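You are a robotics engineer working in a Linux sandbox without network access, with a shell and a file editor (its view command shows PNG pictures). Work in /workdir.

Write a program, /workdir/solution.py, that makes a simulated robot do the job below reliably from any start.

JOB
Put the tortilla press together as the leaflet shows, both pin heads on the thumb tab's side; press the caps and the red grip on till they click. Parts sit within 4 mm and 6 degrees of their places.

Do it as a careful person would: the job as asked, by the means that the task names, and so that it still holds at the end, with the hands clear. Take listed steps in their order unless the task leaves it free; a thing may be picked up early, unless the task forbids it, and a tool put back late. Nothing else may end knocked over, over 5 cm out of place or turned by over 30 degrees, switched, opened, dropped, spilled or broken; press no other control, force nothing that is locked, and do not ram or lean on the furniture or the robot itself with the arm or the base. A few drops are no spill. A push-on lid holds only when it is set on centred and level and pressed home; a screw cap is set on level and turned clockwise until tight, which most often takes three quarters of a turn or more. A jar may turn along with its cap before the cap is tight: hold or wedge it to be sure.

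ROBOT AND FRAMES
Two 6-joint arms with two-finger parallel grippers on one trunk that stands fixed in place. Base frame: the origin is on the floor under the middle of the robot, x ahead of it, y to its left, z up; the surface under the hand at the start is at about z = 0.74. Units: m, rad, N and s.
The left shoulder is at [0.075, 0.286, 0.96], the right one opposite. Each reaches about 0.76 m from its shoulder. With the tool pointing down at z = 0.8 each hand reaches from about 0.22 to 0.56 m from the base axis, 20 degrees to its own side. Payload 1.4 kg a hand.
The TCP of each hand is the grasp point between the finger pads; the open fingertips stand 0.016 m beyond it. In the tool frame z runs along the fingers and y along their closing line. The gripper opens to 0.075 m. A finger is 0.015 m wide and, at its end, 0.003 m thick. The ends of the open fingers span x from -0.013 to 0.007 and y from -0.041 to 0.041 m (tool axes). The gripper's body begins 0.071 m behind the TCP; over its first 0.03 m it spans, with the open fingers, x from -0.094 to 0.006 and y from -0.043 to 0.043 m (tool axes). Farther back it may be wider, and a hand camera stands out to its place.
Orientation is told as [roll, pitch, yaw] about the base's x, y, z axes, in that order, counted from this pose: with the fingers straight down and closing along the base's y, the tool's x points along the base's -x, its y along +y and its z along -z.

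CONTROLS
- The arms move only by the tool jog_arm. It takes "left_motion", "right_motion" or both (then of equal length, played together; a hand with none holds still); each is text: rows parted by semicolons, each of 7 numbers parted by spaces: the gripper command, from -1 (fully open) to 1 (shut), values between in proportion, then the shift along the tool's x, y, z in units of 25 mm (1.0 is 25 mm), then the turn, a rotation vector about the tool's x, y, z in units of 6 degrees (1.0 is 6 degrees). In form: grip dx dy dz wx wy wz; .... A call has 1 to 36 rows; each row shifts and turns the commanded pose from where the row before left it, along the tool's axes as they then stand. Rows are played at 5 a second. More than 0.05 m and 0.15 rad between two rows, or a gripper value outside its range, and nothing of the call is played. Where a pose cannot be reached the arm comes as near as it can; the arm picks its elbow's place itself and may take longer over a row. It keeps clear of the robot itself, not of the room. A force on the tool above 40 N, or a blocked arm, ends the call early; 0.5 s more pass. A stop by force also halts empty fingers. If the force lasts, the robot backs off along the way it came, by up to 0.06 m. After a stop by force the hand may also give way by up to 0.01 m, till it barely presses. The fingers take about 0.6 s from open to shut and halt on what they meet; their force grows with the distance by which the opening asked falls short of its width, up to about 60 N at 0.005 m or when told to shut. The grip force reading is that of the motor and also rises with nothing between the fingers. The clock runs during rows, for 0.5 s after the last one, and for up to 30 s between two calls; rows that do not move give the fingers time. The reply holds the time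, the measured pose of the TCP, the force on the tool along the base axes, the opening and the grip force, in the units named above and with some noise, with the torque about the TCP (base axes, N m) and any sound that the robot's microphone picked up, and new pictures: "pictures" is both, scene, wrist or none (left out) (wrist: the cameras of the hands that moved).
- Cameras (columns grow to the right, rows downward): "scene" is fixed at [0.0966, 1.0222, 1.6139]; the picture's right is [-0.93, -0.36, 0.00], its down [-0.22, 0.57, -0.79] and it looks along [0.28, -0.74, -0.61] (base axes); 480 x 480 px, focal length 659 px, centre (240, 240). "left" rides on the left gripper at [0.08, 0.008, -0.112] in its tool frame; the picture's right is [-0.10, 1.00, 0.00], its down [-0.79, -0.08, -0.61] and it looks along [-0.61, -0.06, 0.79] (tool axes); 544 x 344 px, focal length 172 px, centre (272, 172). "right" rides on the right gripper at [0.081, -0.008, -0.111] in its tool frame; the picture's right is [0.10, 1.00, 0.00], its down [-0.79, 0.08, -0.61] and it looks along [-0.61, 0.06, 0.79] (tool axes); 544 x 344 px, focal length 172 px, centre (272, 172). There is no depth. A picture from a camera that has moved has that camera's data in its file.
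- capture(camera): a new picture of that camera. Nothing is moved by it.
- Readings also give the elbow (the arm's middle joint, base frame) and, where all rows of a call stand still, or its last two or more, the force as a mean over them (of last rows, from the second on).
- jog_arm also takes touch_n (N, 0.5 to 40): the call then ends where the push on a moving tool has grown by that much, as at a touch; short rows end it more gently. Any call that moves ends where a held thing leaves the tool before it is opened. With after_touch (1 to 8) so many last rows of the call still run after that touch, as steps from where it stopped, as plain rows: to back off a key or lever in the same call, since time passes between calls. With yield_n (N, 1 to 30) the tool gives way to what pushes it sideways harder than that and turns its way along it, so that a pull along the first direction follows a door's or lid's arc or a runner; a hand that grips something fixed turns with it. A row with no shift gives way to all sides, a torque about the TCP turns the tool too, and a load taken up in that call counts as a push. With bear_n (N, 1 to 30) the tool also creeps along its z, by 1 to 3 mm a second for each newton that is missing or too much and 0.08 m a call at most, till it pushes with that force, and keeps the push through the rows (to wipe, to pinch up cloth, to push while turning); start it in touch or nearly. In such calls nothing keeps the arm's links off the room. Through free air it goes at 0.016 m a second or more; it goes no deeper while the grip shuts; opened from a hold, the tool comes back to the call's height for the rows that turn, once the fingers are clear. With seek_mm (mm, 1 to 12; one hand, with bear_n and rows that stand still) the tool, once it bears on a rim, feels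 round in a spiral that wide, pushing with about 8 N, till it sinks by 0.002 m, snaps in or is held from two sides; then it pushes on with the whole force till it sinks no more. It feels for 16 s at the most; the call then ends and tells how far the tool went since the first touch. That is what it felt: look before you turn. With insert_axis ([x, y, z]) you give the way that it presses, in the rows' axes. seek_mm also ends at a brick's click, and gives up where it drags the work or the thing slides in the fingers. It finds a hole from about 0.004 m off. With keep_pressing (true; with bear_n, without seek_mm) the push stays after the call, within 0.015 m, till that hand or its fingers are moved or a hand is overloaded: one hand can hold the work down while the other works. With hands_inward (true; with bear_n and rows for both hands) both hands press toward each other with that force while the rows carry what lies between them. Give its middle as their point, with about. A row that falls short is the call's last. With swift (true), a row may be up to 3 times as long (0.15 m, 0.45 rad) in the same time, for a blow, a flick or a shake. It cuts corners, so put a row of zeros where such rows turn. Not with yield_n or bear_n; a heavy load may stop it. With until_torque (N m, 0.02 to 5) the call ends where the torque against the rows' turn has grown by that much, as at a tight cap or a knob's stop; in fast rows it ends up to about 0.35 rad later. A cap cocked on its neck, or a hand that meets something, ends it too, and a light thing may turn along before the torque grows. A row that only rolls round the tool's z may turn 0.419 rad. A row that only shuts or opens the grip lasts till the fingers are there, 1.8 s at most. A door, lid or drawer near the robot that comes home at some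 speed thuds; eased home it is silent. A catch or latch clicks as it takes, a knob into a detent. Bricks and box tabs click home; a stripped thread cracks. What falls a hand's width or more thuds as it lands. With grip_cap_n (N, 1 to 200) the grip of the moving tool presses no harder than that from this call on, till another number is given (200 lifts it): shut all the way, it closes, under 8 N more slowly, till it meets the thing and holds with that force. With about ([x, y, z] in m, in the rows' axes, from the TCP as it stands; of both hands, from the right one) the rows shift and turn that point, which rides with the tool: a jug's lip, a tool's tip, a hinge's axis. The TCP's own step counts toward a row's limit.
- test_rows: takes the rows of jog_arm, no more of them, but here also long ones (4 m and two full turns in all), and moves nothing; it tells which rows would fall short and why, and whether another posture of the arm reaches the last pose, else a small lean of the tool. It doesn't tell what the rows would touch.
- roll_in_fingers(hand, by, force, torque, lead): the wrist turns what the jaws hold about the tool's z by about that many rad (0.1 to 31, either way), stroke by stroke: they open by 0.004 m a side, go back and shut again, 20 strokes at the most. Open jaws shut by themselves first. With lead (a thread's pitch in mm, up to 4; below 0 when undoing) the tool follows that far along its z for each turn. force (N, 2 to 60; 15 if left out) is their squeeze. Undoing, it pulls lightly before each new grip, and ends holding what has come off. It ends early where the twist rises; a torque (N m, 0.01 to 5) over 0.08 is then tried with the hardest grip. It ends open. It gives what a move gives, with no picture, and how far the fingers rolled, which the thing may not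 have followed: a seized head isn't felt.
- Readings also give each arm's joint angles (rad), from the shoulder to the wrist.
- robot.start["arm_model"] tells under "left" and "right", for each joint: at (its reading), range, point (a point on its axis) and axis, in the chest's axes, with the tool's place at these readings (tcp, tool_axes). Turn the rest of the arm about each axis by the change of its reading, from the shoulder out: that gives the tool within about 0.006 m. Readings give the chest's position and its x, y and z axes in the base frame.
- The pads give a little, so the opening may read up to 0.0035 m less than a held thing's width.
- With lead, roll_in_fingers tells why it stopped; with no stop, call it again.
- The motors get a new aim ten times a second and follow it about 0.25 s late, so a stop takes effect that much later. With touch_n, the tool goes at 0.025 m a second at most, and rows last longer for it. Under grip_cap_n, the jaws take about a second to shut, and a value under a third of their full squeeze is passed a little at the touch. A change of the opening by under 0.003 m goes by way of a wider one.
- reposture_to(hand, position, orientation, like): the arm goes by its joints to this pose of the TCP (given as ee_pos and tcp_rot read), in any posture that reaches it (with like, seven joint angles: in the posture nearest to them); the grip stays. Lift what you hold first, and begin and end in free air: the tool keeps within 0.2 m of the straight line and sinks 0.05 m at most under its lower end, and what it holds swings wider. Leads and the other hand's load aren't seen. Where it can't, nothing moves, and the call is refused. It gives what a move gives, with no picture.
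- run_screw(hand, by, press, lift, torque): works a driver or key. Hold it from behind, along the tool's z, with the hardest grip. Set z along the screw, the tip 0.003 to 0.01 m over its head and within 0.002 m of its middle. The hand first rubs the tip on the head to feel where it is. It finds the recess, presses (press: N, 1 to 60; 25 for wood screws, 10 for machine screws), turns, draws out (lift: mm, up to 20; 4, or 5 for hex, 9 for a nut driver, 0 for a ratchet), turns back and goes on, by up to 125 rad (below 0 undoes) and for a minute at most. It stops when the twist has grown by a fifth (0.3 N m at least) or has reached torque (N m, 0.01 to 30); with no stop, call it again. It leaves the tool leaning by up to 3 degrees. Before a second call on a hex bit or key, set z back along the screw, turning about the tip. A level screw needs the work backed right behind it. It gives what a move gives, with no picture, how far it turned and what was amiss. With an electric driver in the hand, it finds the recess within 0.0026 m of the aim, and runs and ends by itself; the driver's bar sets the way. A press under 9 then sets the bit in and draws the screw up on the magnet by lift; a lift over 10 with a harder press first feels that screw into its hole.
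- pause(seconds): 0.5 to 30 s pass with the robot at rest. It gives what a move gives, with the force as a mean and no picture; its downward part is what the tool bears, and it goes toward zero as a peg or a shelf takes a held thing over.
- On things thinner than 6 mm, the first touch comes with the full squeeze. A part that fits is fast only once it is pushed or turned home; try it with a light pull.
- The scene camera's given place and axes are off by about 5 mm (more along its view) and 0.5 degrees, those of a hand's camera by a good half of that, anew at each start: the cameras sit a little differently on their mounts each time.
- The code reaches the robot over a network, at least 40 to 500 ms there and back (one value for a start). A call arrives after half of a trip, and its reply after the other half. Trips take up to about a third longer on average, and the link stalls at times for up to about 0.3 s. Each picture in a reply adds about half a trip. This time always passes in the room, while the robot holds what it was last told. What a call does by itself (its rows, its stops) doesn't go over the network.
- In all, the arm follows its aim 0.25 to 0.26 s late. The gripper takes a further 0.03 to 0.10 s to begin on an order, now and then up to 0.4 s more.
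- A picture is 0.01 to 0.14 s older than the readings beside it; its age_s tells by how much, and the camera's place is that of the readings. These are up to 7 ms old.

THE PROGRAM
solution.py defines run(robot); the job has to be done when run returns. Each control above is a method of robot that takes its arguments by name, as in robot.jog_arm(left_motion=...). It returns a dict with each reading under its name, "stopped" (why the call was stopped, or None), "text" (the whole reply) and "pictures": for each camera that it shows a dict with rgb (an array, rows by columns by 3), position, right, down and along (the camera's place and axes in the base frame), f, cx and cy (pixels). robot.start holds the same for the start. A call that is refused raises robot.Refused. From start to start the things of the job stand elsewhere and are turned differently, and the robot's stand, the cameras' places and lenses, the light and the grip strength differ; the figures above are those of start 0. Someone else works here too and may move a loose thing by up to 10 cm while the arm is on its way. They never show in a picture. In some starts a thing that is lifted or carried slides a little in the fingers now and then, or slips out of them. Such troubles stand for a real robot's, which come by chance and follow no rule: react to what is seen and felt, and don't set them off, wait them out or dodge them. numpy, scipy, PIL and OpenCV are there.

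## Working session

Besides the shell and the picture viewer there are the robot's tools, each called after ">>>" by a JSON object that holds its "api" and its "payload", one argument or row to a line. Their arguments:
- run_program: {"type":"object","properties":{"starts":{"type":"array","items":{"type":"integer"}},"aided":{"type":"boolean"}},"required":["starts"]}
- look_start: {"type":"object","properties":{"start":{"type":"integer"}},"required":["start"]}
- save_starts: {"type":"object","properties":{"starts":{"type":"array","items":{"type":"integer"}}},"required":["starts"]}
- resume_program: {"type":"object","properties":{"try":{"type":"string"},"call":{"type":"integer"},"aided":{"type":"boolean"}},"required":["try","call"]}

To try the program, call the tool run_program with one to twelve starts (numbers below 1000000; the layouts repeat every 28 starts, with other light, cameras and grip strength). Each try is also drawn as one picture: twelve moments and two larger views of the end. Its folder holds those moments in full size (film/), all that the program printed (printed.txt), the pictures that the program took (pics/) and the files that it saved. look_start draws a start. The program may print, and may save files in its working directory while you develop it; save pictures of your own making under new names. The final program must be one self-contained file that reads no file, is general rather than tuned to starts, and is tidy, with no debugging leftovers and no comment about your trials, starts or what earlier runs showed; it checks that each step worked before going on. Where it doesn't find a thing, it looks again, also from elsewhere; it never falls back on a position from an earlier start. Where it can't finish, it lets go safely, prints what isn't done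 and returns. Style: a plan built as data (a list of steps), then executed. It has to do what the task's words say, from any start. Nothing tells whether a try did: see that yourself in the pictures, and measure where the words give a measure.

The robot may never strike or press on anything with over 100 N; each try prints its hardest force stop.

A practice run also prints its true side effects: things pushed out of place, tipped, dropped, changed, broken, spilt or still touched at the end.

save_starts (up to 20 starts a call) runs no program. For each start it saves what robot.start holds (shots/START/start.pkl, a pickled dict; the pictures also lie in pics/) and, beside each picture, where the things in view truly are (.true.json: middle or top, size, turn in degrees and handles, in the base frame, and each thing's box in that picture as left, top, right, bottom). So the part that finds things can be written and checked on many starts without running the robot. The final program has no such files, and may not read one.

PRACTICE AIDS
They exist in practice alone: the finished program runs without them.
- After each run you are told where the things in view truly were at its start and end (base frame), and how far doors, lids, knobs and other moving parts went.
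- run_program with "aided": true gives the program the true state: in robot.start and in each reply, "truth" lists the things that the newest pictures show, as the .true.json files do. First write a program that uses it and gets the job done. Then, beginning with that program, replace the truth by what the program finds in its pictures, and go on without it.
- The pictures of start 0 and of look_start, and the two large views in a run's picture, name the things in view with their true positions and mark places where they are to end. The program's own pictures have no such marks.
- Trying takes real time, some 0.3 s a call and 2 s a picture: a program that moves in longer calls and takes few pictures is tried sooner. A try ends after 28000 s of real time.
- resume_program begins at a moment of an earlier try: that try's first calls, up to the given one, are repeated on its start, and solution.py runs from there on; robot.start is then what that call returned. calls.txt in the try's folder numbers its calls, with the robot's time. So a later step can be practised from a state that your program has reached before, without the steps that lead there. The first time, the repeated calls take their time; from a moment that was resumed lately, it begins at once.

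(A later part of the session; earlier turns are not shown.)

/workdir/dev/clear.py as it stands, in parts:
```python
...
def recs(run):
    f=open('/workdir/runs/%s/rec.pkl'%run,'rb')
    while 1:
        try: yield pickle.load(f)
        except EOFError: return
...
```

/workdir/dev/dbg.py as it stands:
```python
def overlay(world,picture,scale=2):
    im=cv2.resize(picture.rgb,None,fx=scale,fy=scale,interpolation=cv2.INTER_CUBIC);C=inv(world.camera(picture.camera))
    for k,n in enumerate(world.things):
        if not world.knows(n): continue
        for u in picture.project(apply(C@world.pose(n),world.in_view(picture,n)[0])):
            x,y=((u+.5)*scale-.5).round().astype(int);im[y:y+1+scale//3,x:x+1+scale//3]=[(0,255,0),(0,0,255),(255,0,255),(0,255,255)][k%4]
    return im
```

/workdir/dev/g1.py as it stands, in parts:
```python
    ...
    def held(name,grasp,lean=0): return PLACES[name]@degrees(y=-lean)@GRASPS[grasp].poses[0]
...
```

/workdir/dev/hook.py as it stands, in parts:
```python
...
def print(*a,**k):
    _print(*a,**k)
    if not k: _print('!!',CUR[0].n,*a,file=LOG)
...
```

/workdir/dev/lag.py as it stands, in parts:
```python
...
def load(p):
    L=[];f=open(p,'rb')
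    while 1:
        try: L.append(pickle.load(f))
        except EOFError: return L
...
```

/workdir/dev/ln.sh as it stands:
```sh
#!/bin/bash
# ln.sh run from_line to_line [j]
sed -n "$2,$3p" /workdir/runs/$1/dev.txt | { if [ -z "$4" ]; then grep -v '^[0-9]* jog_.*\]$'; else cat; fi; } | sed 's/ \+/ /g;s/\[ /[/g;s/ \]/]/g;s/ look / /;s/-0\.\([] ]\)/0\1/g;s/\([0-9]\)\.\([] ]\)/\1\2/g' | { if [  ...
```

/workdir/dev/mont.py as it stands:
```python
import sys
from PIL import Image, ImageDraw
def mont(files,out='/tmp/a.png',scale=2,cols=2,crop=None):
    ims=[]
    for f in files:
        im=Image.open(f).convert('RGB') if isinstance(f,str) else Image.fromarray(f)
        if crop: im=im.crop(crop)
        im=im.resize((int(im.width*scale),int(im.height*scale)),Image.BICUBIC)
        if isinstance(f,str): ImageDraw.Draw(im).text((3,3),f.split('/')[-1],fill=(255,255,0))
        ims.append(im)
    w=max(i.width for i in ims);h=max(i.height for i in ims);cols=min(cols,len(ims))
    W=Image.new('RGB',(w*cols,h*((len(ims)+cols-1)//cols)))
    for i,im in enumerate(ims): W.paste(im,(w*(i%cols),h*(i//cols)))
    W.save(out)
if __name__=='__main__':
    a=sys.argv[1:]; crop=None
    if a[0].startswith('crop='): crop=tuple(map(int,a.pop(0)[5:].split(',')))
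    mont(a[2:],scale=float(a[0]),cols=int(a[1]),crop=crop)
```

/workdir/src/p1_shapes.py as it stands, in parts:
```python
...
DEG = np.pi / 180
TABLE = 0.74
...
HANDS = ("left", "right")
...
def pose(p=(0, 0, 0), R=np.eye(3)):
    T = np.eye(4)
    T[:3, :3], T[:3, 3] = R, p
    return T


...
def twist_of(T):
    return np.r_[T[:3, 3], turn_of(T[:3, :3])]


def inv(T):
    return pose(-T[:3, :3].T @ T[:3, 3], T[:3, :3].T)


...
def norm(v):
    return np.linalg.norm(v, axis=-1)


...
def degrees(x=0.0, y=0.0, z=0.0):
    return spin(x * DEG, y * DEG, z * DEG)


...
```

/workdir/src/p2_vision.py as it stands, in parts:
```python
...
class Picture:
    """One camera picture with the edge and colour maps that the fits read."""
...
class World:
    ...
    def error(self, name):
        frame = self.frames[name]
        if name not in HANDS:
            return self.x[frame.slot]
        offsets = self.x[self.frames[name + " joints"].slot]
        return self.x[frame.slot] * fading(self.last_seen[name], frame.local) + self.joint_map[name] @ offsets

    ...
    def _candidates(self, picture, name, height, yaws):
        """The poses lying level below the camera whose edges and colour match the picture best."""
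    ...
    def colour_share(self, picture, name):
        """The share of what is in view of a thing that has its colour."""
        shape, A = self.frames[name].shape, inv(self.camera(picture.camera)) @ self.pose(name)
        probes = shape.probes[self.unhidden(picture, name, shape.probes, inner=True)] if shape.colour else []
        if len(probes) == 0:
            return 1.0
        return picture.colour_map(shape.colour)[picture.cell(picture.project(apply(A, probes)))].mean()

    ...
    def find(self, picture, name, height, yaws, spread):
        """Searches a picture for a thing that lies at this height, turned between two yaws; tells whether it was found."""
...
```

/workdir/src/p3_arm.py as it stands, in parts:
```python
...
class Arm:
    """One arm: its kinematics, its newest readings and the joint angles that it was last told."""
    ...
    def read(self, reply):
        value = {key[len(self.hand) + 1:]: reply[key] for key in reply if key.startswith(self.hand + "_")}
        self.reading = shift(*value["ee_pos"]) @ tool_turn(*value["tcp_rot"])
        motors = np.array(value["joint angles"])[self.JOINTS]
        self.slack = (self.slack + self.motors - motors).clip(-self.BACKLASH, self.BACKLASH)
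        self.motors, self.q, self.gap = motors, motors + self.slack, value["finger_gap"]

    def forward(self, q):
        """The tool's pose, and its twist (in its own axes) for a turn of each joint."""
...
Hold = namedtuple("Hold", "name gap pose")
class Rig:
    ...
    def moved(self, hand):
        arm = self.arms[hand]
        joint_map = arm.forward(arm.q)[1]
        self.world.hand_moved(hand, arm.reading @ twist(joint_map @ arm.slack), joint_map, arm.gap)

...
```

>>> {"api": "resume_program", "payload": {
  "try": "037_start600018",
  "call": 273,
  "aided": true
}}

```text
start 600018: the program ran to its end; ended at 498 s after 41 calls; force stops 0; side effects: press cap0 is still touched; picture: runs/038_start600018/film.png
truly, at the start (base frame, m): press base middle [0.504, 0.044, 0.775], turned -89.0 degrees; press lid middle [0.519, 0.339, 0.769], turned -82.0 degrees; press lever middle [0.527, 0.217, 0.767], turned -82.0 degrees; brass pin middle [0.45, -0.209, 0.757], turned -180.0 degrees; brass pin middle [0.505, -0.209, 0.757], turned -180.0 degrees; lever grip middle [0.612, -0.205, 0.759], turned -180.0 degrees; pin cap middle [0.559, -0.162, 0.757], turned 180.0 degrees; pin cap middle [0.559, -0.222, 0.757], turned 180.0 degrees; lid board middle [0.515, 0.301, 0.748], turned -82.0 degrees; pin board middle [0.525, -0.205, 0.746], turned -90.0 degrees
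truly, at the end (base frame, m): press base middle [0.366, 0.014, 0.775], turned -86.0 degrees; press lid middle [0.381, 0.012, 0.773], turned -85.0 degrees; press lever middle [0.527, 0.217, 0.767], turned -82.0 degrees; brass pin middle [0.463, 0.021, 0.77], turned -176.0 degrees; brass pin middle [0.505, -0.208, 0.757], turned 179.0 degrees; lever grip middle [0.613, -0.204, 0.759], turned 180.0 degrees; pin cap middle [0.46, 0.07, 0.769], turned -171.0 degrees; pin cap middle [0.562, -0.221, 0.757], turned 0.0 degrees; pin board middle [0.526, -0.203, 0.746], turned -90.0 degrees; lid board middle [0.515, 0.301, 0.748], turned -82.0 degrees; tortilla press leaflet middle [0.766, -0.052, 0.873], turned -90.0 degrees
op_z': [0.746, 0.768]}
     {'name': 'pin cap', 'centre': [0.46, 0.063, 0.771], 'yaw': -174.0, 'tilt': 89, 'foot_top_z': [0.76, 0.783]}
     {'name': 'pin cap', 'centre': [0.562, -0.221, 0.757], 'yaw': 0.0, 'tilt': 90, 'foot_top_z': [0.747, 0.767]}
     {'name': 'pin board', 'centre': [0.526, -0.203, 0.746], 'yaw': -90.0, 'tilt': 0, 'foot_top_z': [0.74, 0.753]}
317 right lead [  63.   -2.  -22.  -78. -172.    5.] ["right joints allow a turn about the tool's z of: [3.142, -1.047]"]
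318 left lead [ 30.  -9. -17. -52. -85.   1.] ["left joints allow a turn about the tool's z of: [1.047, -3.142]"]
318 L [460.7  61.9 783.2] [  0.9 -31.5 -88.4] R [458.9 -31.6 775.4] [  3.7 -41.6  88.5]
     {'name': 'press base', 'centre': [0.366, 0.014, 0.775], 'yaw': -86.0, 'tilt': 0, 'foot_top_z': [0.74, 0.811]}
     {'name': 'brass pin', 'centre': [0.463, 0.021, 0.77], 'yaw': -172.0, 'tilt': 89, 'foot_top_z': [0.759, 0.781]}
     {'name': 'brass pin', 'centre': [0.505, -0.208, 0.757], 'yaw': 179.0, 'tilt': 90, 'foot_top_z': [0.746, 0.768]}
     {'name': 'pin cap', 'centre': [0.46, 0.063, 0.771], 'yaw': -174.0, 'tilt': 89, 'foot_top_z': [0.76, 0.783]}
     {'name': 'pin cap', 'centre': [0.562, -0.221, 0.757], 'yaw': 0.0, 'tilt': 90, 'foot_top_z': [0.747, 0.767]}
     {'name': 'pin board', 'centre': [0.526, -0.203, 0.746], 'yaw': -90.0, 'tilt': 0, 'foot_top_z': [0.74, 0.753]}
319 right lead [ 33.  -3. -11. -44. -89.   4.] ["right joints allow a turn about the tool's z of: [3.142, -1.047]"]
320 left lead [ 12.   0.  -5. -10. -28.  -0.] ["left joints allow a turn about the tool's z of: [1.047, -3.142]"]
320 L [461.3  72.1 780. ] [  1.1 -30.3 -87.4] R [459.3 -33.4 775. ] [  3.8 -41.4  88.3]
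     {'name': 'press base', 'centre': [0.366, 0.014, 0.775], 'yaw': -86.0, 'tilt': 0, 'foot_top_z': [0.74, 0.811]}
     {'name': 'brass pin', 'centre': [0.463, 0.021, 0.77], 'yaw': -176.0, 'tilt': 90, 'foot_top_z': [0.759, 0.78]}
     {'name': 'brass pin', 'centre': [0.505, -0.208, 0.757], 'yaw': 179.0, 'tilt': 90, 'foot_top_z': [0.746, 0.768]}
     {'name': 'pin cap', 'centre': [0.46, 0.069, 0.769], 'yaw': -171.0, 'tilt': 88, 'foot_top_z': [0.757, 0.781]}
     {'name': 'pin cap', 'centre': [0.562, -0.221, 0.757], 'yaw': 0.0, 'tilt': 90, 'foot_top_z': [0.747, 0.767]}
     {'name': 'pin board', 'centre': [0.526, -0.203, 0.746], 'yaw': -90.0, 'tilt': 0, 'foot_top_z': [0.74, 0.753]}
321 right lead [ 13.   0.  -3.  -5. -51.   0.] ["right joints allow a turn about the tool's z of: [3.142, -1.047]"]
```

```bash
cd /workdir && grep -v "0.505, -0.20\|0.562, -0.22\|pin board\|right lead" runs/038_start600018/printed.txt | sed "s/, 'foot_top_z.*//;s/'name': //;s/'centre'://;s/\[\"left joints.*//" | awk '/^ /{printf "%s", $0; next} /lead/{printf "\n%s", $0; next} {printf "\n%s\n", $0}' | sed 's/ \+/ /g' | cut -c1-260
```

```text
start L [459.7 100.4 802.4] [ 1.5 -32.2 -88.2] R [462.5 -37. 775.4] [ 2.4 -41.6 88.8]
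 {'press base', [0.367, 0.012, 0.775], 'yaw': -87.0, 'tilt': 0 {'brass pin', [0.464, 0.017, 0.77], 'yaw': -177.0, 'tilt': 90 {'pin cap', [0.458, 0.098, 0.792], 'yaw': -177.0, 'tilt': 90
275 left lead [ 6. 23. -20. -13. 12. 5.] 
275 L [461.1 83. 783.6] [ 1.3 -32.4 -89. ] R [462.1 -36.6 775. ] [ 2.6 -41.5 88.7]
 {'press base', [0.367, 0.012, 0.775], 'yaw': -87.0, 'tilt': 0 {'brass pin', [0.464, 0.017, 0.77], 'yaw': -177.0, 'tilt': 90 {'pin cap', [0.461, 0.084, 0.773], 'yaw': -179.0, 'tilt': 90
277 left lead [ 9. 24. -20. 8. 12. 9.] 
277 L [458.6 80. 782.5] [ 1. -31.8 -88.5] R [461.8 -36.6 774.9] [ 2.7 -41.5 88.6]
 {'press base', [0.367, 0.012, 0.775], 'yaw': -87.0, 'tilt': 0 {'brass pin', [0.464, 0.017, 0.77], 'yaw': -177.0, 'tilt': 90 {'pin cap', [0.459, 0.081, 0.772], 'yaw': -177.0, 'tilt': 90
278 left lead [ 8. 20. -15. 11. 0. 4.] 
278 L [462.2 78.3 780.4] [ 1.1 -31.9 -88.6] R [461.6 -36.6 774.8] [ 2.7 -41.5 88.6]
 {'press base', [0.367, 0.012, 0.775], 'yaw': -87.0, 'tilt': 0 {'brass pin', [0.464, 0.017, 0.77], 'yaw': -177.0, 'tilt': 90 {'pin cap', [0.462, 0.079, 0.769], 'yaw': -177.0, 'tilt': 90
280 left lead [ 9. -25. 12. 4. 15. 9.] 
280 L [461.1 76.1 781.3] [ 1. -31.9 -88.5] R [461.5 -36.7 774.9] [ 2.8 -41.4 88.5]
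 {'press base', [0.367, 0.012, 0.775], 'yaw': -87.0, 'tilt': 0 {'brass pin', [0.464, 0.017, 0.77], 'yaw': -177.0, 'tilt': 90 {'pin cap', [0.461, 0.077, 0.77], 'yaw': -177.0, 'tilt': 90
281 left lead [ 9. 19. -21. 17. 10. 7.] 
281 L [461.9 75. 781.5] [ 1.2 -31.7 -88.7] R [461.4 -36.7 774.8] [ 2.9 -41.4 88.5]
 {'press base', [0.367, 0.012, 0.775], 'yaw': -87.0, 'tilt': 0 {'brass pin', [0.464, 0.017, 0.77], 'yaw': -177.0, 'tilt': 90 {'pin cap', [0.462, 0.076, 0.771], 'yaw': -176.0, 'tilt': 90
283 left lead [ 11. -17. -5. 3. 14. 9.] 
283 L [461.6 73.3 782.7] [ 1.3 -31.5 -88.5] R [461.4 -36.7 774.8] [ 2.9 -41.4 88.5]
 {'press base', [0.367, 0.012, 0.775], 'yaw': -87.0, 'tilt': 0 {'brass pin', [0.464, 0.017, 0.77], 'yaw': -177.0, 'tilt': 90 {'pin cap', [0.461, 0.074, 0.771], 'yaw': -175.0, 'tilt': 89
284 left lead [ 10. 17. 0. -10. -14. 9.] 
284 L [461.1 71.9 782.2] [ 1.2 -31.5 -88.6] R [461.3 -36.7 774.8] [ 2.9 -41.4 88.5]
 {'press base', [0.367, 0.012, 0.775], 'yaw': -87.0, 'tilt': 0 {'brass pin', [0.464, 0.017, 0.77], 'yaw': -177.0, 'tilt': 90 {'pin cap', [0.461, 0.073, 0.771], 'yaw': -175.0, 'tilt': 89
286 left lead [ 9. 19. 9. -10. 1. 11.] 
286 L [460. 69.5 782. ] [ 1.2 -31.6 -88.7] R [461.3 -36.7 774.7] [ 3. -41.4 88.4]
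 {'press base', [0.367, 0.012, 0.775], 'yaw': -87.0, 'tilt': 0 {'brass pin', [0.464, 0.017, 0.77], 'yaw': -177.0, 'tilt': 90 {'pin cap', [0.46, 0.071, 0.771], 'yaw': -176.0, 'tilt': 89
287 left lead [ 12. 23. -19. 12. 8. 8.] 
287 L [458.3 67. 779.9] [ 0.7 -31.4 -88.6] R [461.3 -36.7 774.7] [ 3. -41.4 88.4]
 {'press base', [0.367, 0.012, 0.775], 'yaw': -87.0, 'tilt': 0 {'brass pin', [0.464, 0.017, 0.77], 'yaw': -177.0, 'tilt': 90 {'pin cap', [0.458, 0.068, 0.769], 'yaw': -175.0, 'tilt': 89
289 left lead [ 10. 6. -13. 6. 9. 9.] 
289 L [459.1 67.1 781.5] [ 0.5 -31.2 -87.9] R [461.3 -36.6 774.6] [ 3. -41.4 88.4]
 {'press base', [0.367, 0.012, 0.775], 'yaw': -87.0, 'tilt': 0 {'brass pin', [0.464, 0.017, 0.77], 'yaw': -177.0, 'tilt': 90 {'pin cap', [0.459, 0.068, 0.77], 'yaw': -174.0, 'tilt': 89
290 left lead [ -1. 24. -17. 4. -17. -10.] 
290 L [459.8 67.8 781. ] [ 0.6 -31.1 -88.1] R [461.3 -36.6 774.6] [ 3. -41.4 88.4]
 {'press base', [0.367, 0.012, 0.775], 'yaw': -87.0, 'tilt': 0 {'brass pin', [0.464, 0.017, 0.77], 'yaw': -177.0, 'tilt': 90 {'pin cap', [0.459, 0.068, 0.77], 'yaw': -174.0, 'tilt': 89
292 left lead [ 13. -9. -15. -17. -28. 13.] 
292 L [461. 65. 782.8] [ 0.9 -31.4 -88.3] R [461.3 -36.6 774.5] [ 3.1 -41.4 88.4]
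 {'press base', [0.367, 0.012, 0.775], 'yaw': -87.0, 'tilt': 0 {'brass pin', [0.464, 0.017, 0.77], 'yaw': -175.0, 'tilt': 90 {'pin cap', [0.461, 0.067, 0.771], 'yaw': -174.0, 'tilt': 89
295 left lead [ 18. -10. -18. -27. -46. 10.] 
295 L [461.5 62.2 783.1] [ 1.3 -31.7 -88.7] R [461.1 -36. 774.7] [ 3.1 -41.4 88.4]
 {'press base', [0.367, 0.012, 0.775], 'yaw': -87.0, 'tilt': 0 {'brass pin', [0.464, 0.017, 0.77], 'yaw': -173.0, 'tilt': 89 {'pin cap', [0.461, 0.064, 0.771], 'yaw': -175.0, 'tilt': 89
297 left lead [ 22. -12. -19. -39. -67. 10.] 
297 L [461.4 60.3 783.7] [ 1.4 -31.8 -88.9] R [460.9 -35.2 774.9] [ 3.1 -41.5 88.5]
 {'press base', [0.367, 0.012, 0.775], 'yaw': -87.0, 'tilt': 0 {'brass pin', [0.464, 0.017, 0.77], 'yaw': -172.0, 'tilt': 89 {'pin cap', [0.461, 0.063, 0.771], 'yaw': -175.0, 'tilt': 89
299 left lead [ 28. -14. -22. -50. -86. 8.] 
299 L [460.8 59.5 783.9] [ 1.3 -31.8 -89. ] R [459.5 -32.5 775.2] [ 3.2 -41.7 88.7]
 {'press base', [0.366, 0.014, 0.775], 'yaw': -86.0, 'tilt': 0 {'brass pin', [0.463, 0.02, 0.77], 'yaw': -172.0, 'tilt': 89 {'pin cap', [0.461, 0.062, 0.771], 'yaw': -175.0, 'tilt': 89
301 left lead [ 33. -15. -24. -61. -106. 6.] 
301 L [460.8 59.1 784.1] [ 1.3 -31.9 -88.9] R [459.4 -32. 775.4] [ 3.3 -41.7 88.7]
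 {'press base', [0.366, 0.014, 0.775], 'yaw': -86.0, 'tilt': 0 {'brass pin', [0.463, 0.02, 0.77], 'yaw': -172.0, 'tilt': 89 {'pin cap', [0.46, 0.062, 0.771], 'yaw': -175.0, 'tilt': 89
303 left lead [ 40. -17. -27. -72. -124. 6.] 
303 L [460.7 58.7 784.2] [ 1.3 -32. -89. ] R [459.1 -31.5 775.6] [ 3.3 -41.8 88.7]
 {'press base', [0.366, 0.014, 0.775], 'yaw': -86.0, 'tilt': 0 {'brass pin', [0.463, 0.02, 0.77], 'yaw': -172.0, 'tilt': 89 {'pin cap', [0.46, 0.062, 0.771], 'yaw': -175.0, 'tilt': 89
305 left lead [ 47. -19. -31. -81. -145. 6.] 
305 L [460.9 58.2 784.4] [ 1.3 -32. -88.9] R [458.9 -31. 775.8] [ 3.3 -41.8 88.8]
 {'press base', [0.366, 0.014, 0.775], 'yaw': -86.0, 'tilt': 0 {'brass pin', [0.463, 0.02, 0.77], 'yaw': -172.0, 'tilt': 89 {'pin cap', [0.46, 0.062, 0.771], 'yaw': -175.0, 'tilt': 89
307 left lead [ 55. -20. -32. -95. -163. 4.] 
307 L [460.9 57.8 784.4] [ 1.3 -32.1 -88.9] R [459. -30.3 775.9] [ 3.4 -41.9 88.7]
 {'press base', [0.366, 0.014, 0.775], 'yaw': -86.0, 'tilt': 0 {'brass pin', [0.463, 0.02, 0.77], 'yaw': -172.0, 'tilt': 89 {'pin cap', [0.46, 0.062, 0.771], 'yaw': -175.0, 'tilt': 89
309 left lead [ 61. -22. -36. -104. -183. 4.] 
309 L [460.8 57.7 784.6] [ 1.3 -32.1 -88.9] R [458.6 -29.8 776.1] [ 3.5 -41.9 88.7]
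 {'press base', [0.366, 0.014, 0.775], 'yaw': -86.0, 'tilt': 0 {'brass pin', [0.463, 0.02, 0.77], 'yaw': -172.0, 'tilt': 89 {'pin cap', [0.46, 0.062, 0.771], 'yaw': -174.0, 'tilt': 89
311 left lead [ 68. -24. -39. -115. -203. 4.] 
311 L [460.8 57.7 784.6] [ 1.2 -32.1 -88.9] R [458.5 -29.8 776.1] [ 3.6 -41.9 88.7]
 {'press base', [0.366, 0.014, 0.775], 'yaw': -86.0, 'tilt': 0 {'brass pin', [0.463, 0.02, 0.77], 'yaw': -172.0, 'tilt': 89 {'pin cap', [0.46, 0.062, 0.771], 'yaw': -174.0, 'tilt': 89
313 left lead [ 75. -26. -43. -126. -223. 4.] 
313 L [460.8 57.7 784.6] [ 1.2 -32.1 -88.9] R [458.5 -29.8 776.1] [ 3.6 -41.9 88.6]
 {'press base', [0.366, 0.014, 0.775], 'yaw': -86.0, 'tilt': 0 {'brass pin', [0.463, 0.02, 0.77], 'yaw': -172.0, 'tilt': 89 {'pin cap', [0.46, 0.062, 0.771], 'yaw': -174.0, 'tilt': 89
315 left lead [ 83. -27. -46. -138. -243. 4.] 
315 L [460.8 57.8 784.6] [ 1.2 -32.1 -88.8] R [458.5 -29.6 776. ] [ 3.7 -41.9 88.6]
 {'press base', [0.366, 0.014, 0.775], 'yaw': -86.0, 'tilt': 0 {'brass pin', [0.463, 0.02, 0.77], 'yaw': -172.0, 'tilt': 89 {'pin cap', [0.46, 0.063, 0.771], 'yaw': -174.0, 'tilt': 89
316 left lead [ 55. -18. -31. -97. -164. 3.] 
316 L [460.8 59.6 783.9] [ 1.1 -31.8 -88.6] R [458.5 -29.5 776. ] [ 3.7 -41.9 88.6]
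 {'press base', [0.366, 0.014, 0.775], 'yaw': -86.0, 'tilt': 0 {'brass pin', [0.463, 0.021, 0.77], 'yaw': -172.0, 'tilt': 89 {'pin cap', [0.46, 0.063, 0.771], 'yaw': -174.0, 'tilt': 89
318 left lead [ 30. -9. -17. -52. -85. 1.] 
318 L [460.7 61.9 783.2] [ 0.9 -31.5 -88.4] R [458.9 -31.6 775.4] [ 3.7 -41.6 88.5]
 {'press base', [0.366, 0.014, 0.775], 'yaw': -86.0, 'tilt': 0 {'brass pin', [0.463, 0.021, 0.77], 'yaw': -172.0, 'tilt': 89 {'pin cap', [0.46, 0.063, 0.771], 'yaw': -174.0, 'tilt': 89
320 left lead [ 12. 0. -5. -10. -28. -0.] 
320 L [461.3 72.1 780. ] [ 1.1 -30.3 -87.4] R [459.3 -33.4 775. ] [ 3.8 -41.4 88.3]
 {'press base', [0.366, 0.014, 0.775], 'yaw': -86.0, 'tilt': 0 {'brass pin', [0.463, 0.021, 0.77], 'yaw': -176.0, 'tilt': 90 {'pin cap', [0.46, 0.069, 0.769], 'yaw': -171.0, 'tilt': 88
```

```bash
cd /workdir && cat dev/off.py; cat > dev/leash.py <<'E'
exec(open('/workdir/dev/off.py').read())
import pickle,sys,glob
R='/workdir/runs/%s/'%sys.argv[1];A,B=int(sys.argv[2]),int(sys.argv[3])
d=pickle.load(open(sorted(glob.glob(R+'state_*.pkl'))[-1],'rb'))
arms={h:Arm(d['start'],h) for h in HANDS}
f=open(R+'rec.pkl','rb');recs=[]
try:
    while 1: recs.append(pickle.load(f))
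except EOFError: pass
np.set_printoptions(suppress=True,precision=0,linewidth=200)
for r in recs:
    if r[0]=='play' and A<r[1]<=B:
        _,n,h,a0,q0,aims,q1,rd,gap=r
        a=arms[h];w=twist_of(inv(a.forward(q1)[0])@a.forward(aims[-1])[0])
        if len(sys.argv)<5 or norm(w[:3])*1000>float(sys.argv[4]): print(n,h[0],'%.1f mm %.1f deg'%(norm(w[:3])*1000,norm(w[3:])/DEG),(aims[-1]-q1)*1000)
E
python3 dev/leash.py 037_start600018 290 345; python3 dev/leash.py 037_start500016 608 640
```

```text
import sys,pickle,json,time,glob,os; sys.path.insert(0,'/workdir/dev')
from mont import mont
exec(''.join(open('/workdir/'+p).read() for p in sorted(glob.glob('src/p[1-4]_*.py',root_dir='/workdir')))+open('/workdir/dev/dbg.py').read())
from geo import true_pose
np.set_printoptions(linewidth=200,suppress=True,precision=2)
def tp(x,y,z,r,p,w): return shift(x,y,z)@tool_turn(r*DEG,p*DEG,w*DEG)
def depth_in(solids, points): return np.max([(s[:, 3] - points @ s[:, :3].T).min(1) for s in solids], 0)
292 l 17.6 mm 2.7 deg [ 13.  -9. -15. -17. -28.  13.]
294 r 25.8 mm 4.9 deg [ 29.  14. -18. -24. -71.   8.]
295 l 24.3 mm 4.2 deg [ 18. -10. -18. -27. -46.  10.]
296 r 32.0 mm 6.3 deg [ 35.  12. -20. -32. -89.   8.]
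297 l 30.9 mm 5.7 deg [ 22. -12. -19. -39. -67.  10.]
298 r 36.6 mm 7.4 deg [  39.   11.  -21.  -38. -104.    7.]
299 l 38.3 mm 7.3 deg [ 28. -14. -22. -50. -86.   8.]
300 r 42.6 mm 8.7 deg [  44.    9.  -22.  -46. -122.    7.]
301 l 45.2 mm 8.8 deg [  33.  -15.  -24.  -61. -106.    6.]
302 r 50.1 mm 10.2 deg [  51.    7.  -25.  -54. -142.    7.]
303 l 53.1 mm 10.4 deg [  40.  -17.  -27.  -72. -124.    6.]
304 r 56.2 mm 11.6 deg [  57.    6.  -25.  -62. -159.    6.]
305 l 61.1 mm 12.0 deg [  47.  -19.  -31.  -81. -145.    6.]
306 r 63.8 mm 13.1 deg [  65.    5.  -28.  -70. -179.    6.]
307 l 68.7 mm 13.6 deg [  55.  -20.  -32.  -95. -163.    4.]
308 r 71.0 mm 14.5 deg [  73.    3.  -30.  -78. -197.    6.]
309 l 76.3 mm 15.2 deg [  61.  -22.  -36. -104. -183.    4.]
310 r 78.4 mm 16.1 deg [  81.    2.  -31.  -91. -216.    6.]
311 l 84.6 mm 16.9 deg [  68.  -24.  -39. -115. -203.    4.]
312 r 85.2 mm 17.6 deg [  86.   -1.  -32. -100. -236.    7.]
313 l 92.8 mm 18.5 deg [  75.  -26.  -43. -126. -223.    4.]
314 r 92.8 mm 19.1 deg [  94.   -3.  -34. -110. -256.    7.]
315 l 101.0 mm 20.2 deg [  83.  -27.  -46. -138. -243.    4.]
316 l 68.2 mm 13.7 deg [  55.  -18.  -31.  -97. -164.    3.]
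317 r 62.7 mm 12.9 deg [  63.   -2.  -22.  -78. -172.    5.]
318 l 36.2 mm 7.2 deg [ 30.  -9. -17. -52. -85.   1.]
319 r 33.5 mm 6.7 deg [ 33.  -3. -11. -44. -89.   4.]
320 l 11.1 mm 2.1 deg [ 12.   0.  -5. -10. -28.  -0.]
321 r 14.8 mm 3.3 deg [ 13.   0.  -3.  -5. -51.   0.]
322 l 29.7 mm 6.3 deg [ 19. -23. -11. -32. -65. -21.]
324 r 15.1 mm 3.0 deg [ 16.   0.  -7.  -5. -43.   0.]
325 l 25.4 mm 5.0 deg [ 22. -13. -14. -22. -56. -13.]
326 r 15.5 mm 3.0 deg [ 17.   0.  -4. -10. -43.   0.]
327 l 23.0 mm 4.6 deg [ 22.  -7. -12. -17. -60.  -6.]
328 r 14.6 mm 3.0 deg [ 14.   0.  -4.  -8. -46.   0.]
329 l 24.1 mm 4.4 deg [ 26.   0. -16. -18. -60.   0.]
330 l 24.4 mm 5.6 deg [ 22.  -3. -14. -28. -63. -27.]
331 l 27.9 mm 5.9 deg [ 19. -16. -27. -16. -69. -19.]
332 r 23.6 mm 5.0 deg [ 16. -25.   1.  -5. -69. -18.]
333 r 25.9 mm 4.6 deg [ 16. -23. -26.   6. -49. -18.]
334 l 29.8 mm 6.6 deg [ 30.  28.   1. -58. -91. -20.]
336 r 25.2 mm 4.7 deg [ 16. -21. -24.   3. -51. -18.]
337 r 23.6 mm 5.3 deg [ 25.  26.  -5. -26. -75. -19.]
339 r 28.0 mm 4.9 deg [ 35.  31. -16. -30. -70.   4.]
341 r 29.2 mm 5.2 deg [ 35.  30. -38. -23. -70.   2.]
344 r 31.8 mm 6.4 deg [ 33.   9. -34. -31. -69. -15.]
345 r 34.7 mm 6.7 deg [ 33.  -2. -36. -23. -70. -17.]
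610 r 16.1 mm 3.4 deg [ 11. -17.  -4. -32. -28.   6.]
611 l 31.2 mm 5.9 deg [ 20. -28. -20. -50. -30.   8.]
612 r 22.0 mm 4.8 deg [ 15. -19.  -9. -42. -43.   6.]
613 l 39.1 mm 7.5 deg [ 22. -30. -25. -66. -45.   8.]
614 r 27.8 mm 6.2 deg [ 17. -20. -13. -54. -59.   6.]
615 l 46.0 mm 9.1 deg [ 24. -30. -29. -85. -60.   8.]
616 r 34.1 mm 7.7 deg [ 21. -21. -18. -66. -75.   4.]
617 l 53.6 mm 10.7 deg [  26.  -32.  -35. -100.  -74.    8.]
618 r 40.4 mm 9.1 deg [ 25. -23. -22. -77. -90.   4.]
619 l 62.2 mm 12.5 deg [  30.  -34.  -41. -119.  -89.    7.]
620 r 46.0 mm 10.5 deg [  28.  -23.  -27.  -89. -106.    4.]
621 l 69.4 mm 14.1 deg [  32.  -35.  -45. -135. -104.    7.]
622 r 52.0 mm 11.9 deg [  32.  -24.  -31. -101. -119.    3.]
623 l 76.8 mm 15.8 deg [  33.  -38.  -49. -154. -119.    6.]
624 r 58.8 mm 13.5 deg [  36.  -26.  -36. -116. -135.    3.]
625 l 84.9 mm 17.5 deg [  35.  -40.  -55. -172. -133.    6.]
626 r 64.9 mm 15.0 deg [  40.  -28.  -40. -128. -150.    3.]
627 l 92.0 mm 19.1 deg [  39.  -40.  -59. -191. -148.    6.]
628 r 70.8 mm 16.4 deg [  42.  -30.  -45. -140. -165.    2.]
629 l 100.5 mm 21.0 deg [  42.  -42.  -64. -210. -162.    6.]
630 r 76.1 mm 17.7 deg [  46.  -29.  -49. -151. -179.    2.]
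631 l 111.4 mm 23.4 deg [  46.  -45.  -70. -238. -181.    5.]
632 r 66.3 mm 15.8 deg [  35.  -20.  -43. -134. -169.   -5.]
633 l 0.5 mm 0.1 deg [ 2.  1.  0. -1.  1.  0.]
634 r 66.0 mm 15.6 deg [  41.  -10.  -46. -133. -165.  -12.]
635 l 0.2 mm 0.0 deg [ 1.  0.  0. -1.  0.  0.]
636 r 70.2 mm 16.4 deg [  44.    0.  -57. -137. -168.  -37.]
637 l 0.0 mm 0.0 deg [0. 0. 0. 0. 0. 0.]
638 l 7.3 mm 0.5 deg [-17. -22.  15.  18. -12. -14.]
639 l 8.1 mm 0.2 deg [-13. -10. -22.  32.  -4. -11.]
```

```bash
cd /workdir && for r in 037_start30014 037_start40015 034_start11 034_start24; do echo $r; python3 dev/leash.py $r 0 9999 30 | cut -d' ' -f1-3 | tr '\n' ';'; echo; done; sed -n 618,660p runs/037_start500016/dev.txt | cut -c1-250
```

```text
037_start30014
25 r 38.3;26 r 42.0;27 r 53.2;43 l 42.7;273 l 31.8;558 r 34.8;559 l 30.3;560 r 40.6;561 l 38.9;637 r 33.4;638 r 41.8;
037_start40015
22 l 43.5;23 l 61.5;24 l 72.7;44 l 45.7;55 l 31.1;56 l 30.4;324 r 31.3;326 r 39.1;328 r 45.9;331 r 30.4;614 r 31.0;700 r 37.1;702 r 43.0;704 r 49.9;706 r 54.6;707 l 33.6;709 r 35.0;783 r 31.8;
034_start11
22 l 34.6;23 l 49.8;24 l 60.9;49 l 42.7;60 l 38.5;61 l 39.4;336 r 31.7;338 r 38.4;339 l 31.4;726 r 37.3;728 r 43.9;730 r 51.1;731 l 34.3;733 r 34.6;760 r 31.4;761 r 31.7;762 r 33.1;763 r 34.4;764 r 30.0;766 r 31.2;768 r 30.8;769 r 30.1;770 r 35.7;771 r 40.0;772 r 39.4;774 r 37.2;835 r 31.0;1081 r 36.8;1137 r 38.2;1138 r 46.6;1139 r 53.2;1140 r 61.7;1141 r 70.3;1142 r 78.6;
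034_start24
27 l 64.7;30 l 53.2;31 l 50.0;50 l 30.1;51 l 32.0;70 l 45.7;78 l 30.9;81 l 43.0;82 l 45.0;83 l 32.1;337 r 34.4;339 r 40.4;615 l 32.5;616 r 34.6;617 l 38.9;618 r 39.9;619 l 46.4;620 r 43.9;621 l 54.9;622 l 37.1;715 r 32.3;716 r 41.1;717 r 49.0;718 r 56.7;
608 jog_ l p[267.6  46.4 812.9] gap 16.7 F[3.4, 1.1, -3.7]
   609 look l0.8/0.1 near cap 0.96 ~[ 2.2  4.5 -1.4] [ 0.3 -0.3  0.4] H[-9.2 -0.3 19.6] [-150.6   -0.    90. ] | base 0.67 [366.5   5.4 740.6] [0.2 0.1 2.3] x1
610 jog_ r p[268.3 -53.1 807.7] gap 4.7 F[2.1, -2.0, -0.8]
611 jog_ l p[267.6  46.1 813.6] gap 16.7 F[1.6, 4.3, -3.0]
612 jog_ r p[268.2 -52.9 807.7] gap 4.7 F[0.8, -3.6, -1.0]
613 jog_ l p[267.4  45.7 813.9] gap 16.7 F[1.2, 5.3, -2.6]
614 jog_ r p[268.1 -52.7 808.2] gap 4.7 F[1.9, -5.6, -0.9]
615 jog_ l p[267.4  44.9 814.1] gap 16.7 F[1.0, 5.4, -3.0]
616 jog_ r p[268.  -52.6 808.4] gap 4.7 F[3.4, -5.3, -2.4]
617 jog_ l p[267.4  44.6 814.4] gap 16.7 F[1.5, 6.5, -2.7]
618 jog_ r p[267.8 -52.4 808.5] gap 4.7 F[2.4, -6.0, -3.1]
619 jog_ l p[267.6  44.2 814.9] gap 16.7 F[0.2, 8.1, -4.0]
620 jog_ r p[267.6 -52.2 808.6] gap 4.7 F[2.0, -8.0, -2.0]
621 jog_ l p[267.4  43.7 815.3] gap 16.7 F[1.7, 9.3, -3.3]
622 jog_ r p[267.5 -51.8 808.8] gap 4.4 F[0.8, -7.7, -3.1]
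623 jog_ l p[267.   43.2 815.4] gap 16.7 F[0.5, 10.2, -3.4]
624 jog_ r p[266.8 -51.8 808.8] gap 4.7 F[2.8, -9.8, -3.1]
625 jog_ l p[267.   42.7 816. ] gap 16.7 F[0.3, 10.4, -3.6]
626 jog_ r p[266.7 -51.5 808.9] gap 4.7 F[1.3, -10.5, -2.8]
627 jog_ l p[266.7  42.5 816.5] gap 16.7 F[0.9, 11.6, -4.6]
628 jog_ r p[266.5 -51.3 809.2] gap 4.7 F[1.5, -12.1, -1.2]
629 jog_ l p[266.6  42.1 816.8] gap 16.7 F[0.8, 13.3, -3.8]
630 jog_ r p[266.3 -51.  809.5] gap 4.7 F[0.5, -13.3, -2.9]
631 jog_ l p[264.4  45.3 815.1] gap 16.7 F[0.7, 1.8, 0.5] stops so far: 1 stopped in row 5 (left hand): the arm was blocked; the commanded pose is now the measured one
!! 631 press the near cap on: the left hand was held back on its way
> recover
632 jog_ r p[264.3 -66.2 800. ] gap 4.7 F[1.6, 0.9, -0.8] stops so far: 1
633 jog_ l p[265.1  46.  814.9] gap 16.7 F[-0.6, 1.1, -0.6] stops so far: 1
634 jog_ r p[257.7 -95.3 785.8] gap 4.7 F[0.1, 1.2, 1.2] stops so far: 1
635 jog_ l p[264.8  45.5 815. ] gap 16.7 F[0.1, 0.9, 0.1] stops so far: 1
636 jog_ r p[ 232.7 -156.6  765.1] gap 4.7 F[1.2, 2.0, -2.3] stops so far: 1
637 jog_ l p[264.9  45.3 815. ] gap 16.7 F[-0.2, 0.6, -0.6] stops so far: 1
> withdraw left
638 jog_ l p[264.6  67.  816.2] gap 16.7 F[2.1, -2.9, -0.7] stops so far: 1
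639 jog_ l p[265.9  67.1 883.8] gap 16.7 F[-0.7, -1.4, -2.4] stops so far: 1
640 repo l p[264.7  67.4 883. ] gap 16.7 F[-0.5, 0.7, -0.5] stops so far: 1
641 jog_ l p[264.5  67.2 882.9] gap 16.7 F[-0.7, 0.3, 0.0] stops so far: 1
> withdraw right
642 jog_ r p[ 223.9 -210.1  770.6] gap 4.7 F[2.4, 1.7, -2.4] stops so far: 1
643 jog_ r p[ 226.4 -201.   758.8] gap 4.7 F[-1.9, 0.2, 1.5] stops so far: 1
644 jog_ r p[ 204.7 -225.1  878. ] gap 4.7 F[0.1, -1.2, -2.7] stops so far: 1
===== 7 press the near cap on
645 jog_ l p[264.3  83.7 831.5] gap 16.7 F[-0.3, -1.0, 1.6] stops so far: 1
```

```bash
cd /workdir
grep -n '!!\|=====' runs/037_start2013/dev.txt; dev/ln.sh 037_start2013 1 16 j; grep -v "^$" runs/037_start2013/printed.txt | tail -12 | cut -c1-300
```

```text
1:===== 0 find the parts
16:===== 1 draw the base within reach
55:===== 2 lay the lid into the low fork
114:===== 3 push the far pin through from the thumb tab's side
216:===== 4 press the far cap on
228:!! 230 press the far cap on: the right hand does not reach there
234:===== 4 press the far cap on
241:!! 235 press the far cap on: the right hand does not reach there
247:===== 4 press the far cap on
250:!! 237 press the far cap on: the far cap is out of reach
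256:===== 4 press the far cap on
259:!! 239 press the far cap on: the far cap is out of reach
265:===== 4 press the far cap on
268:!! 241 press the far cap on: the far cap is out of reach
269:!! 241 Not done: press the far cap on; lay the lever into the tall fork; push the near pin through from the thumb tab's side; press the near cap on; press the red grip on; take the hands clear
===== 0 find the parts
1 repo r p[452.9 -216.9 963.8] gap 75.0 F[-5.9, -0.2, -1.9]
2 jog_ r p[457.5 -217.1 966.3] gap 75.0 F[-0.6, 1.2, 1.7]
3 repo l p[454 221.3 961.5] gap 74.8 F[-5.0, 4.2, -2.7]
4 jog_ l p[455.4 223.4 962.4] gap 74.8 F[-6.3, 2.0, -1.6]
 5 find l6.7/1.9 base True [515.5 -6.7 740] [0 0 2.9] x6
 5 find l0.8/0.2 lid True [519.7 322.2 755.5] [0 0 1.9] x11
 5 find l0.2/0.0 lever True [436.5 193.7 767] [0 0 1.9] x16
 6 find r0.1/0.0 far pin True [531.2 -254.1 756.7] [0 0 3.4] x22
 6 find r0.9/0.0 near pin True [474.2 -256.4 756.7] [0 0 3.8] x27
 6 find r0.1/0.0 far cap True [581.6 -167.2 757] [0 0 2.3] x32
 6 find r0.0/0.0 near cap False [607.3 -44.1 757] [0 0 -14] x37
 6 find r1.4/0.1 grip True [638.6 -235.3 759] [0 0 2.2] x40
7 jog_ l p[456.2 222.7 962.9] gap 74.8 F[-6.2, 0.0, -2.8]
== saved 1 call 7
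===== 1 draw the base within reach
0:7/21s 1:35/54s 2:67/131s 3:113/251s press the far cap on: the right hand does not reach there
press the far cap on: the right hand does not reach there
press the far cap on: the far cap is out of reach
press the far cap on: the far cap is out of reach
press the far cap on: the far cap is out of reach
Not done: press the far cap on; lay the lever into the tall fork; push the near pin through from the thumb tab's side; press the near cap on; press the red grip on; take the hands clear
```

```bash
cd /workdir && dev/ln.sh 037_start2013 114 132 j; dev/ln.sh 037_start2013 205 250 j; ls runs/037_start2013/ov | head -5
```

```text
===== 3 push the far pin through from the thumb tab's side
> grasp far pin
110 jog_ r p[441.3 -233.9 831.6] gap 0.1 F[0.5, -0.1, 2.1]
111 jog_ r p[442.2 -233.5 831.3] gap 25.9 F[0.1, 0.2, 1.9]
 112 r5.8/0.5 far pin 0.75 [479.1 -247.3 756.7] [0 0 2.3] x2
> steer right 3.5
113 jog_ r p[445.1 -229.5 783.3] gap 25.9 F[0.5, -0.4, 2.4]
 114 r2.6/0.7 far pin 0.70 [480.2 -247.4 756.6] [0 0 2.2] x2
 trim 1 calls 5.1 -> 2.1 [-6.5, 0.6, 0.4]
 116 r1.1/0.3 far pin 0.73 [480.3 -247.5 756.6] [0 0 2.3] x1
< steer 2.5
> steer right 1.7
117 jog_ r p[450.4 -229 762.6] gap 25.9 F[-4.2, 0.9, 1.6]
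 118 r1.0/0.2 far pin 0.69 [480.6 -247.4 756.5] [0.1 0 2.4] x2
 trim 2 calls 2.7 -> 1.4 [-4.7, 1.0, 2.7]
 121 r0.4/0.2 far pin 0.71 [480.7 -247.3 756.5] [0.1 0 2.4] x1
< steer 1.8
122 jog_ r p[451.7 -230 762.7] gap 6.7 F[-3.8, 1.1, 2.6]
123 jog_ r p[451.1 -229.2 762.4] gap 6.7 F[0.0, 0.3, -0.1]
212 jog_ r p[424.7 -80.5 764.3] gap 3.6 F[0.1, -0.6, -2.5]
213 jog_ r p[424.7 -80.4 764.5] gap 3.6 F[-1.3, -0.6, -3.5]
 215 l0.4/0.0 r0.9/0.2 far pin 0.91/- ~[0 -2 0.1] [0.1 0 0] | B 0.75/0.87 346 -7.6 1.3 x1
216 jog_ r p[424 -78.7 765.3] gap 3.6 F[-0.7, -1.6, -0.3]
 218 l0.0/0.0 r0.5/0.1 far pin 0.92/- ~[0 -0.5 0] [0 0 0] | B 0.74/0.89 346 -7.7 1.3 x1
219 jog_ r p[424.3 -80.2 765.2] gap 3.6 F[1.0, 0.4, 0.1]
> withdraw right
220 jog_ r p[422.7 -98.4 763] gap 3.6 F[4.1, 1.0, -2.1]
221 jog_ r p[423.3 -98.9 872.1] gap 3.6 F[-1.5, -0.1, -1.8]
222 jog_ l p[396.9 61.1 814.3] gap 0.0 F[-0.2, -0.8, 1.4]
== saved 4 call 222
===== 4 press the far cap on
> hand_over far cap
223 jog_ l p[297.3 419.8 935.5] gap 0.0 F[0.2, -0.8, -1.9]
224 repo l p[296.2 419.4 929.8] gap 0.0 F[-2.2, -1.2, -0.4]
225 jog_ l p[295.9 419.3 929] gap 0.0 F[-1.2, -1.8, -0.6]
> grasp far cap
226 jog_ r p[558 -168.8 843.2] gap 3.6 F[-4.9, -1.2, 0.3]
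227 jog_ r p[557.6 -170.1 838.5] gap 31.6 F[-5.0, -1.8, 0.1]
 228 r8.4/0.7 far cap 0.95 [591.9 -157.7 756.9] [0 0 0.7] x1
> steer right 3.5
229 jog_ r p[564.4 -168.9 780.3] gap 31.6 F[-1.5, -0.7, 1.3]
 230 r4.8/0.8 far cap 0.94 [593.5 -157.1 757] [-0.1 0 0.5] x1
!! 230 press the far cap on: the right hand does not reach there
> recover
> withdraw left
231 jog_ l p[296.5 419.9 929] gap 0.0 F[-1.9, -2.0, -0.5]
> withdraw right
232 jog_ r p[556.6 -170.7 795.9] gap 31.6 F[7.5, 2.5, -0.9]
===== 4 press the far cap on
> hand_over far cap
> grasp far cap
233 jog_ r p[575.6 -165.5 845.8] gap 31.6 F[-3.9, -1.7, 0.0]
234 jog_ r p[573.9 -165.8 837.7] gap 31.6 F[-8.5, -2.7, -0.4]
 235 r9.1/0.9 far cap 0.67 [625.8 -149 757.9] [-0.1 0 -11.9] x3
> steer right 3.5
!! 235 press the far cap on: the right hand does not reach there
> recover
> withdraw left
236 jog_ l p[296.6 420.2 929] gap 0.0 F[-1.8, -0.8, 0.2]
> withdraw right
237 jog_ r p[574.4 -165 867.8] gap 31.6 F[-2.6, -1.3, -2.6]
===== 4 press the far cap on
> hand_over far cap
> grasp far cap
!! 237 press the far cap on: the far cap is out of reach
0005_left.jpg
0006_right.jpg
0013_right.jpg
0015_right.jpg
0020_right.jpg
```

View /workdir/runs/037_start2013/ov/0006_right.jpg

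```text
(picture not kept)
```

```bash
cd /workdir && ls dev/*.py | tr '\n' ' '; cat runs/037_start2013/pics/007_right.json | head -c 600; cat > dev/load.py <<'E'
exec(open('/workdir/dev/off.py').read())
from PIL import Image
def load_pic(run,name):
    j=json.load(open('/workdir/runs/%s/pics/%s.json'%(run,name)));j['rgb']=np.array(Image.open('/workdir/runs/%s/pics/%s.png'%(run,name)).convert('RGB'))
    return Picture(name.split('_')[1],j)
class Fake:
    def __init__(s,start): s.start=start
def load_job(run,k):
    d=pickle.load(open('/workdir/runs/%s/state_%s.pkl'%(run,k),'rb'));g=Job(Fake(d['start']));w=g.world
    for k,v in d['frames'].items(): w.frames[k].__dict__.update(v)
    w.x,w.P,w.mount=d['x'],d['P'],d['mount'];g.__dict__.update(d['job']);g.held={h:Hold(*x) for h,x in g.held.items()}
    for h in HANDS: g.arms[h].__dict__.update(d['arms'][h])
    w.last_seen=d['seen'];w.usual=d['usual']
    for h in HANDS: g.moved(h)
    return g
def show(T): return '%s %s'%(np.round(T[:3,3]*1000,1),np.round(np.degrees(Rotation.from_matrix(T[:3,:3]).as_euler('xyz')),1))
E
cat > /tmp/t.py <<'E'
exec(open('/workdir/dev/load.py').read())
g=load_job('037_start2013',1);w=g.world;p=load_pic('037_start2013','007_right')
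print('offsets',np.degrees(w.x[w.frames['right joints'].slot]),np.degrees(w.x[w.frames['left joints'].slot]),w.error('right')[:3]*1000,np.degrees(w.error('right')[3:]),w.error('left')[:3]*1000,np.degrees(w.error('left')[3:]))
c=w._candidates(p,'near cap',TABLE+0.017,(-30*DEG,30*DEG))
for T in c[:30]: print(show(T))
_fit=w.fit
def fit(*a):
    r=_fit(*a);print('   fit',list(r.values()),show(w.pose('near cap')),w.colour_share(p,'near cap'));return r
w.fit=fit
print(w.find(p,'near cap',TABLE+0.017,(-30*DEG,30*DEG),ON_BOARD))
E
OMP_NUM_THREADS=1 python3 /tmp/t.py
```

```text
dev/an3.py dev/an5.py dev/an5b.py dev/an5c.py dev/ba.py dev/ba2.py dev/bl.py dev/bl2.py dev/build.py dev/clear.py dev/dbg.py dev/e1.py dev/e10.py dev/e11.py dev/e12.py dev/e13.py dev/e2.py dev/e3.py dev/e4.py dev/e5.py dev/e6.py dev/e7.py dev/e8.py dev/e9.py dev/err.py dev/ex.py dev/ex1.py dev/ex2.py dev/ex3.py dev/ex_arm.py dev/feeds.py dev/fing.py dev/fing2.py dev/g1.py dev/geo.py dev/hook.py dev/lag.py dev/leash.py dev/lib0.py dev/lint.py dev/mont.py dev/obs.py dev/obs2.py dev/obs3.py dev/obs4.py dev/off.py dev/press.py dev/r1.py dev/r2.py dev/r3.py dev/r4.py dev/replay.py dev/sub.py dev/t1.py dev/t2.py dev/t3.py dev/t4.py dev/viewlist.py dev/views.py dev/vis.py cat: runs/037_start2013/pics/007_right.json: No such file or directory
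Traceback (most recent call last):
  File "/tmp/t.py", line 2, in <module>
    g=load_job('037_start2013',1);w=g.world;p=load_pic('037_start2013','007_right')
                                              ~~~~~~~~^^^^^^^^^^^^^^^^^^^^^^^^^^^^^
  File "<string>", line 4, in load_pic
FileNotFoundError: [Errno 2] No such file or directory: '/workdir/runs/037_start2013/pics/007_right.json'
```

```bash
cd /workdir && ls runs/037_start2013/pics | head -12 | tr '\n' ' '; f=$(ls runs/037_start2013/pics | grep right.png | sed -n 2p | cut -d. -f1); echo $f; sed -i "s/007_right/$f/" /tmp/t.py; OMP_NUM_THREADS=1 python3 /tmp/t.py
```

```text
000_left.json 000_left.png 000_right.json 000_right.png 000_scene.json 000_scene.png 005_left.json 005_left.png 006_right.json 006_right.png 016_right.json 016_right.png 006_right
offsets [ 0.12 -1.21 -0.34 -5.89  0.43 -1.83] [-0.52  0.41 -1.1   0.95 -1.    0.91] [-24.48   1.98  -3.08] [-1.21 -8.4  -2.35] [-2.95  1.67 -2.69] [ 1.46  1.   -1.78]
[ 587.6 -226.4  757. ] [ 0.  0. 10.]
[ 587.6 -226.4  757. ] [0. 0. 2.]
[ 584.6 -229.4  757. ] [ 0.  0. -6.]
[ 587.6 -229.4  757. ] [  0.   0. -14.]
[ 590.6 -226.4  757. ] [ 0.  0. 18.]
[ 587.6 -226.4  757. ] [ 0.  0. 26.]
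[ 581.6 -226.4  757. ] [  0.   0. -22.]
[ 581.6 -226.4  757. ] [  0.   0. -30.]
[457.6 -59.4 757. ] [ 0.  0. 18.]
[424.6   0.6 757. ] [0. 0. 2.]
[457.6 -56.4 757. ] [ 0.  0. 26.]
[608.6 -44.4 757. ] [  0.   0. -14.]
[454.6 -59.4 757. ] [ 0.  0. 10.]
[421.6   0.6 757. ] [  0.   0. -14.]
[611.6 -38.4 757. ] [0. 0. 2.]
[424.6   0.6 757. ] [ 0.  0. -6.]
[611.6 -38.4 757. ] [ 0.  0. 10.]
[421.6   3.6 757. ] [  0.   0. -22.]
[605.6 -41.4 757. ] [  0.   0. -30.]
[611.6 -38.4 757. ] [ 0.  0. 18.]
[421.6   9.6 757. ] [  0.   0. -30.]
[521.6 -90.4 757. ] [ 0.  0. -6.]
[ 714.6 -314.4  757. ] [  0.   0. -22.]
[524.6 -90.4 757. ] [0. 0. 2.]
[518.6 -90.4 757. ] [  0.   0. -14.]
[490.6 -81.4 757. ] [  0.   0. -22.]
[472.6 -84.4 757. ] [  0.   0. -30.]
[ 714.6 -314.4  757. ] [  0.   0. -30.]
[514.6 -90.4 757. ] [ 0.  0. -6.]
[481.6 -81.4 757. ] [ 0.  0. 18.]
   fit [np.float64(0.916736843743465)] [ 585.8 -227.8  757. ] [0.  0.  5.7] 0.5
   fit [np.float64(0.9579649445493653)] [ 584.5 -227.7  757. ] [-0.   0.  -5.8] 0.5
   fit [np.float64(0.6814582231271973)] [461.2 -57.  757. ] [-0.   0.  30.4] 0.5
   fit [] [424.6   0.6 757. ] [0. 0. 2.] 0.6666666666666666
   fit [np.float64(0.6955531602222066)] [609.5 -44.  757. ] [-0.   0.  -9.5] 0.25
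False
```

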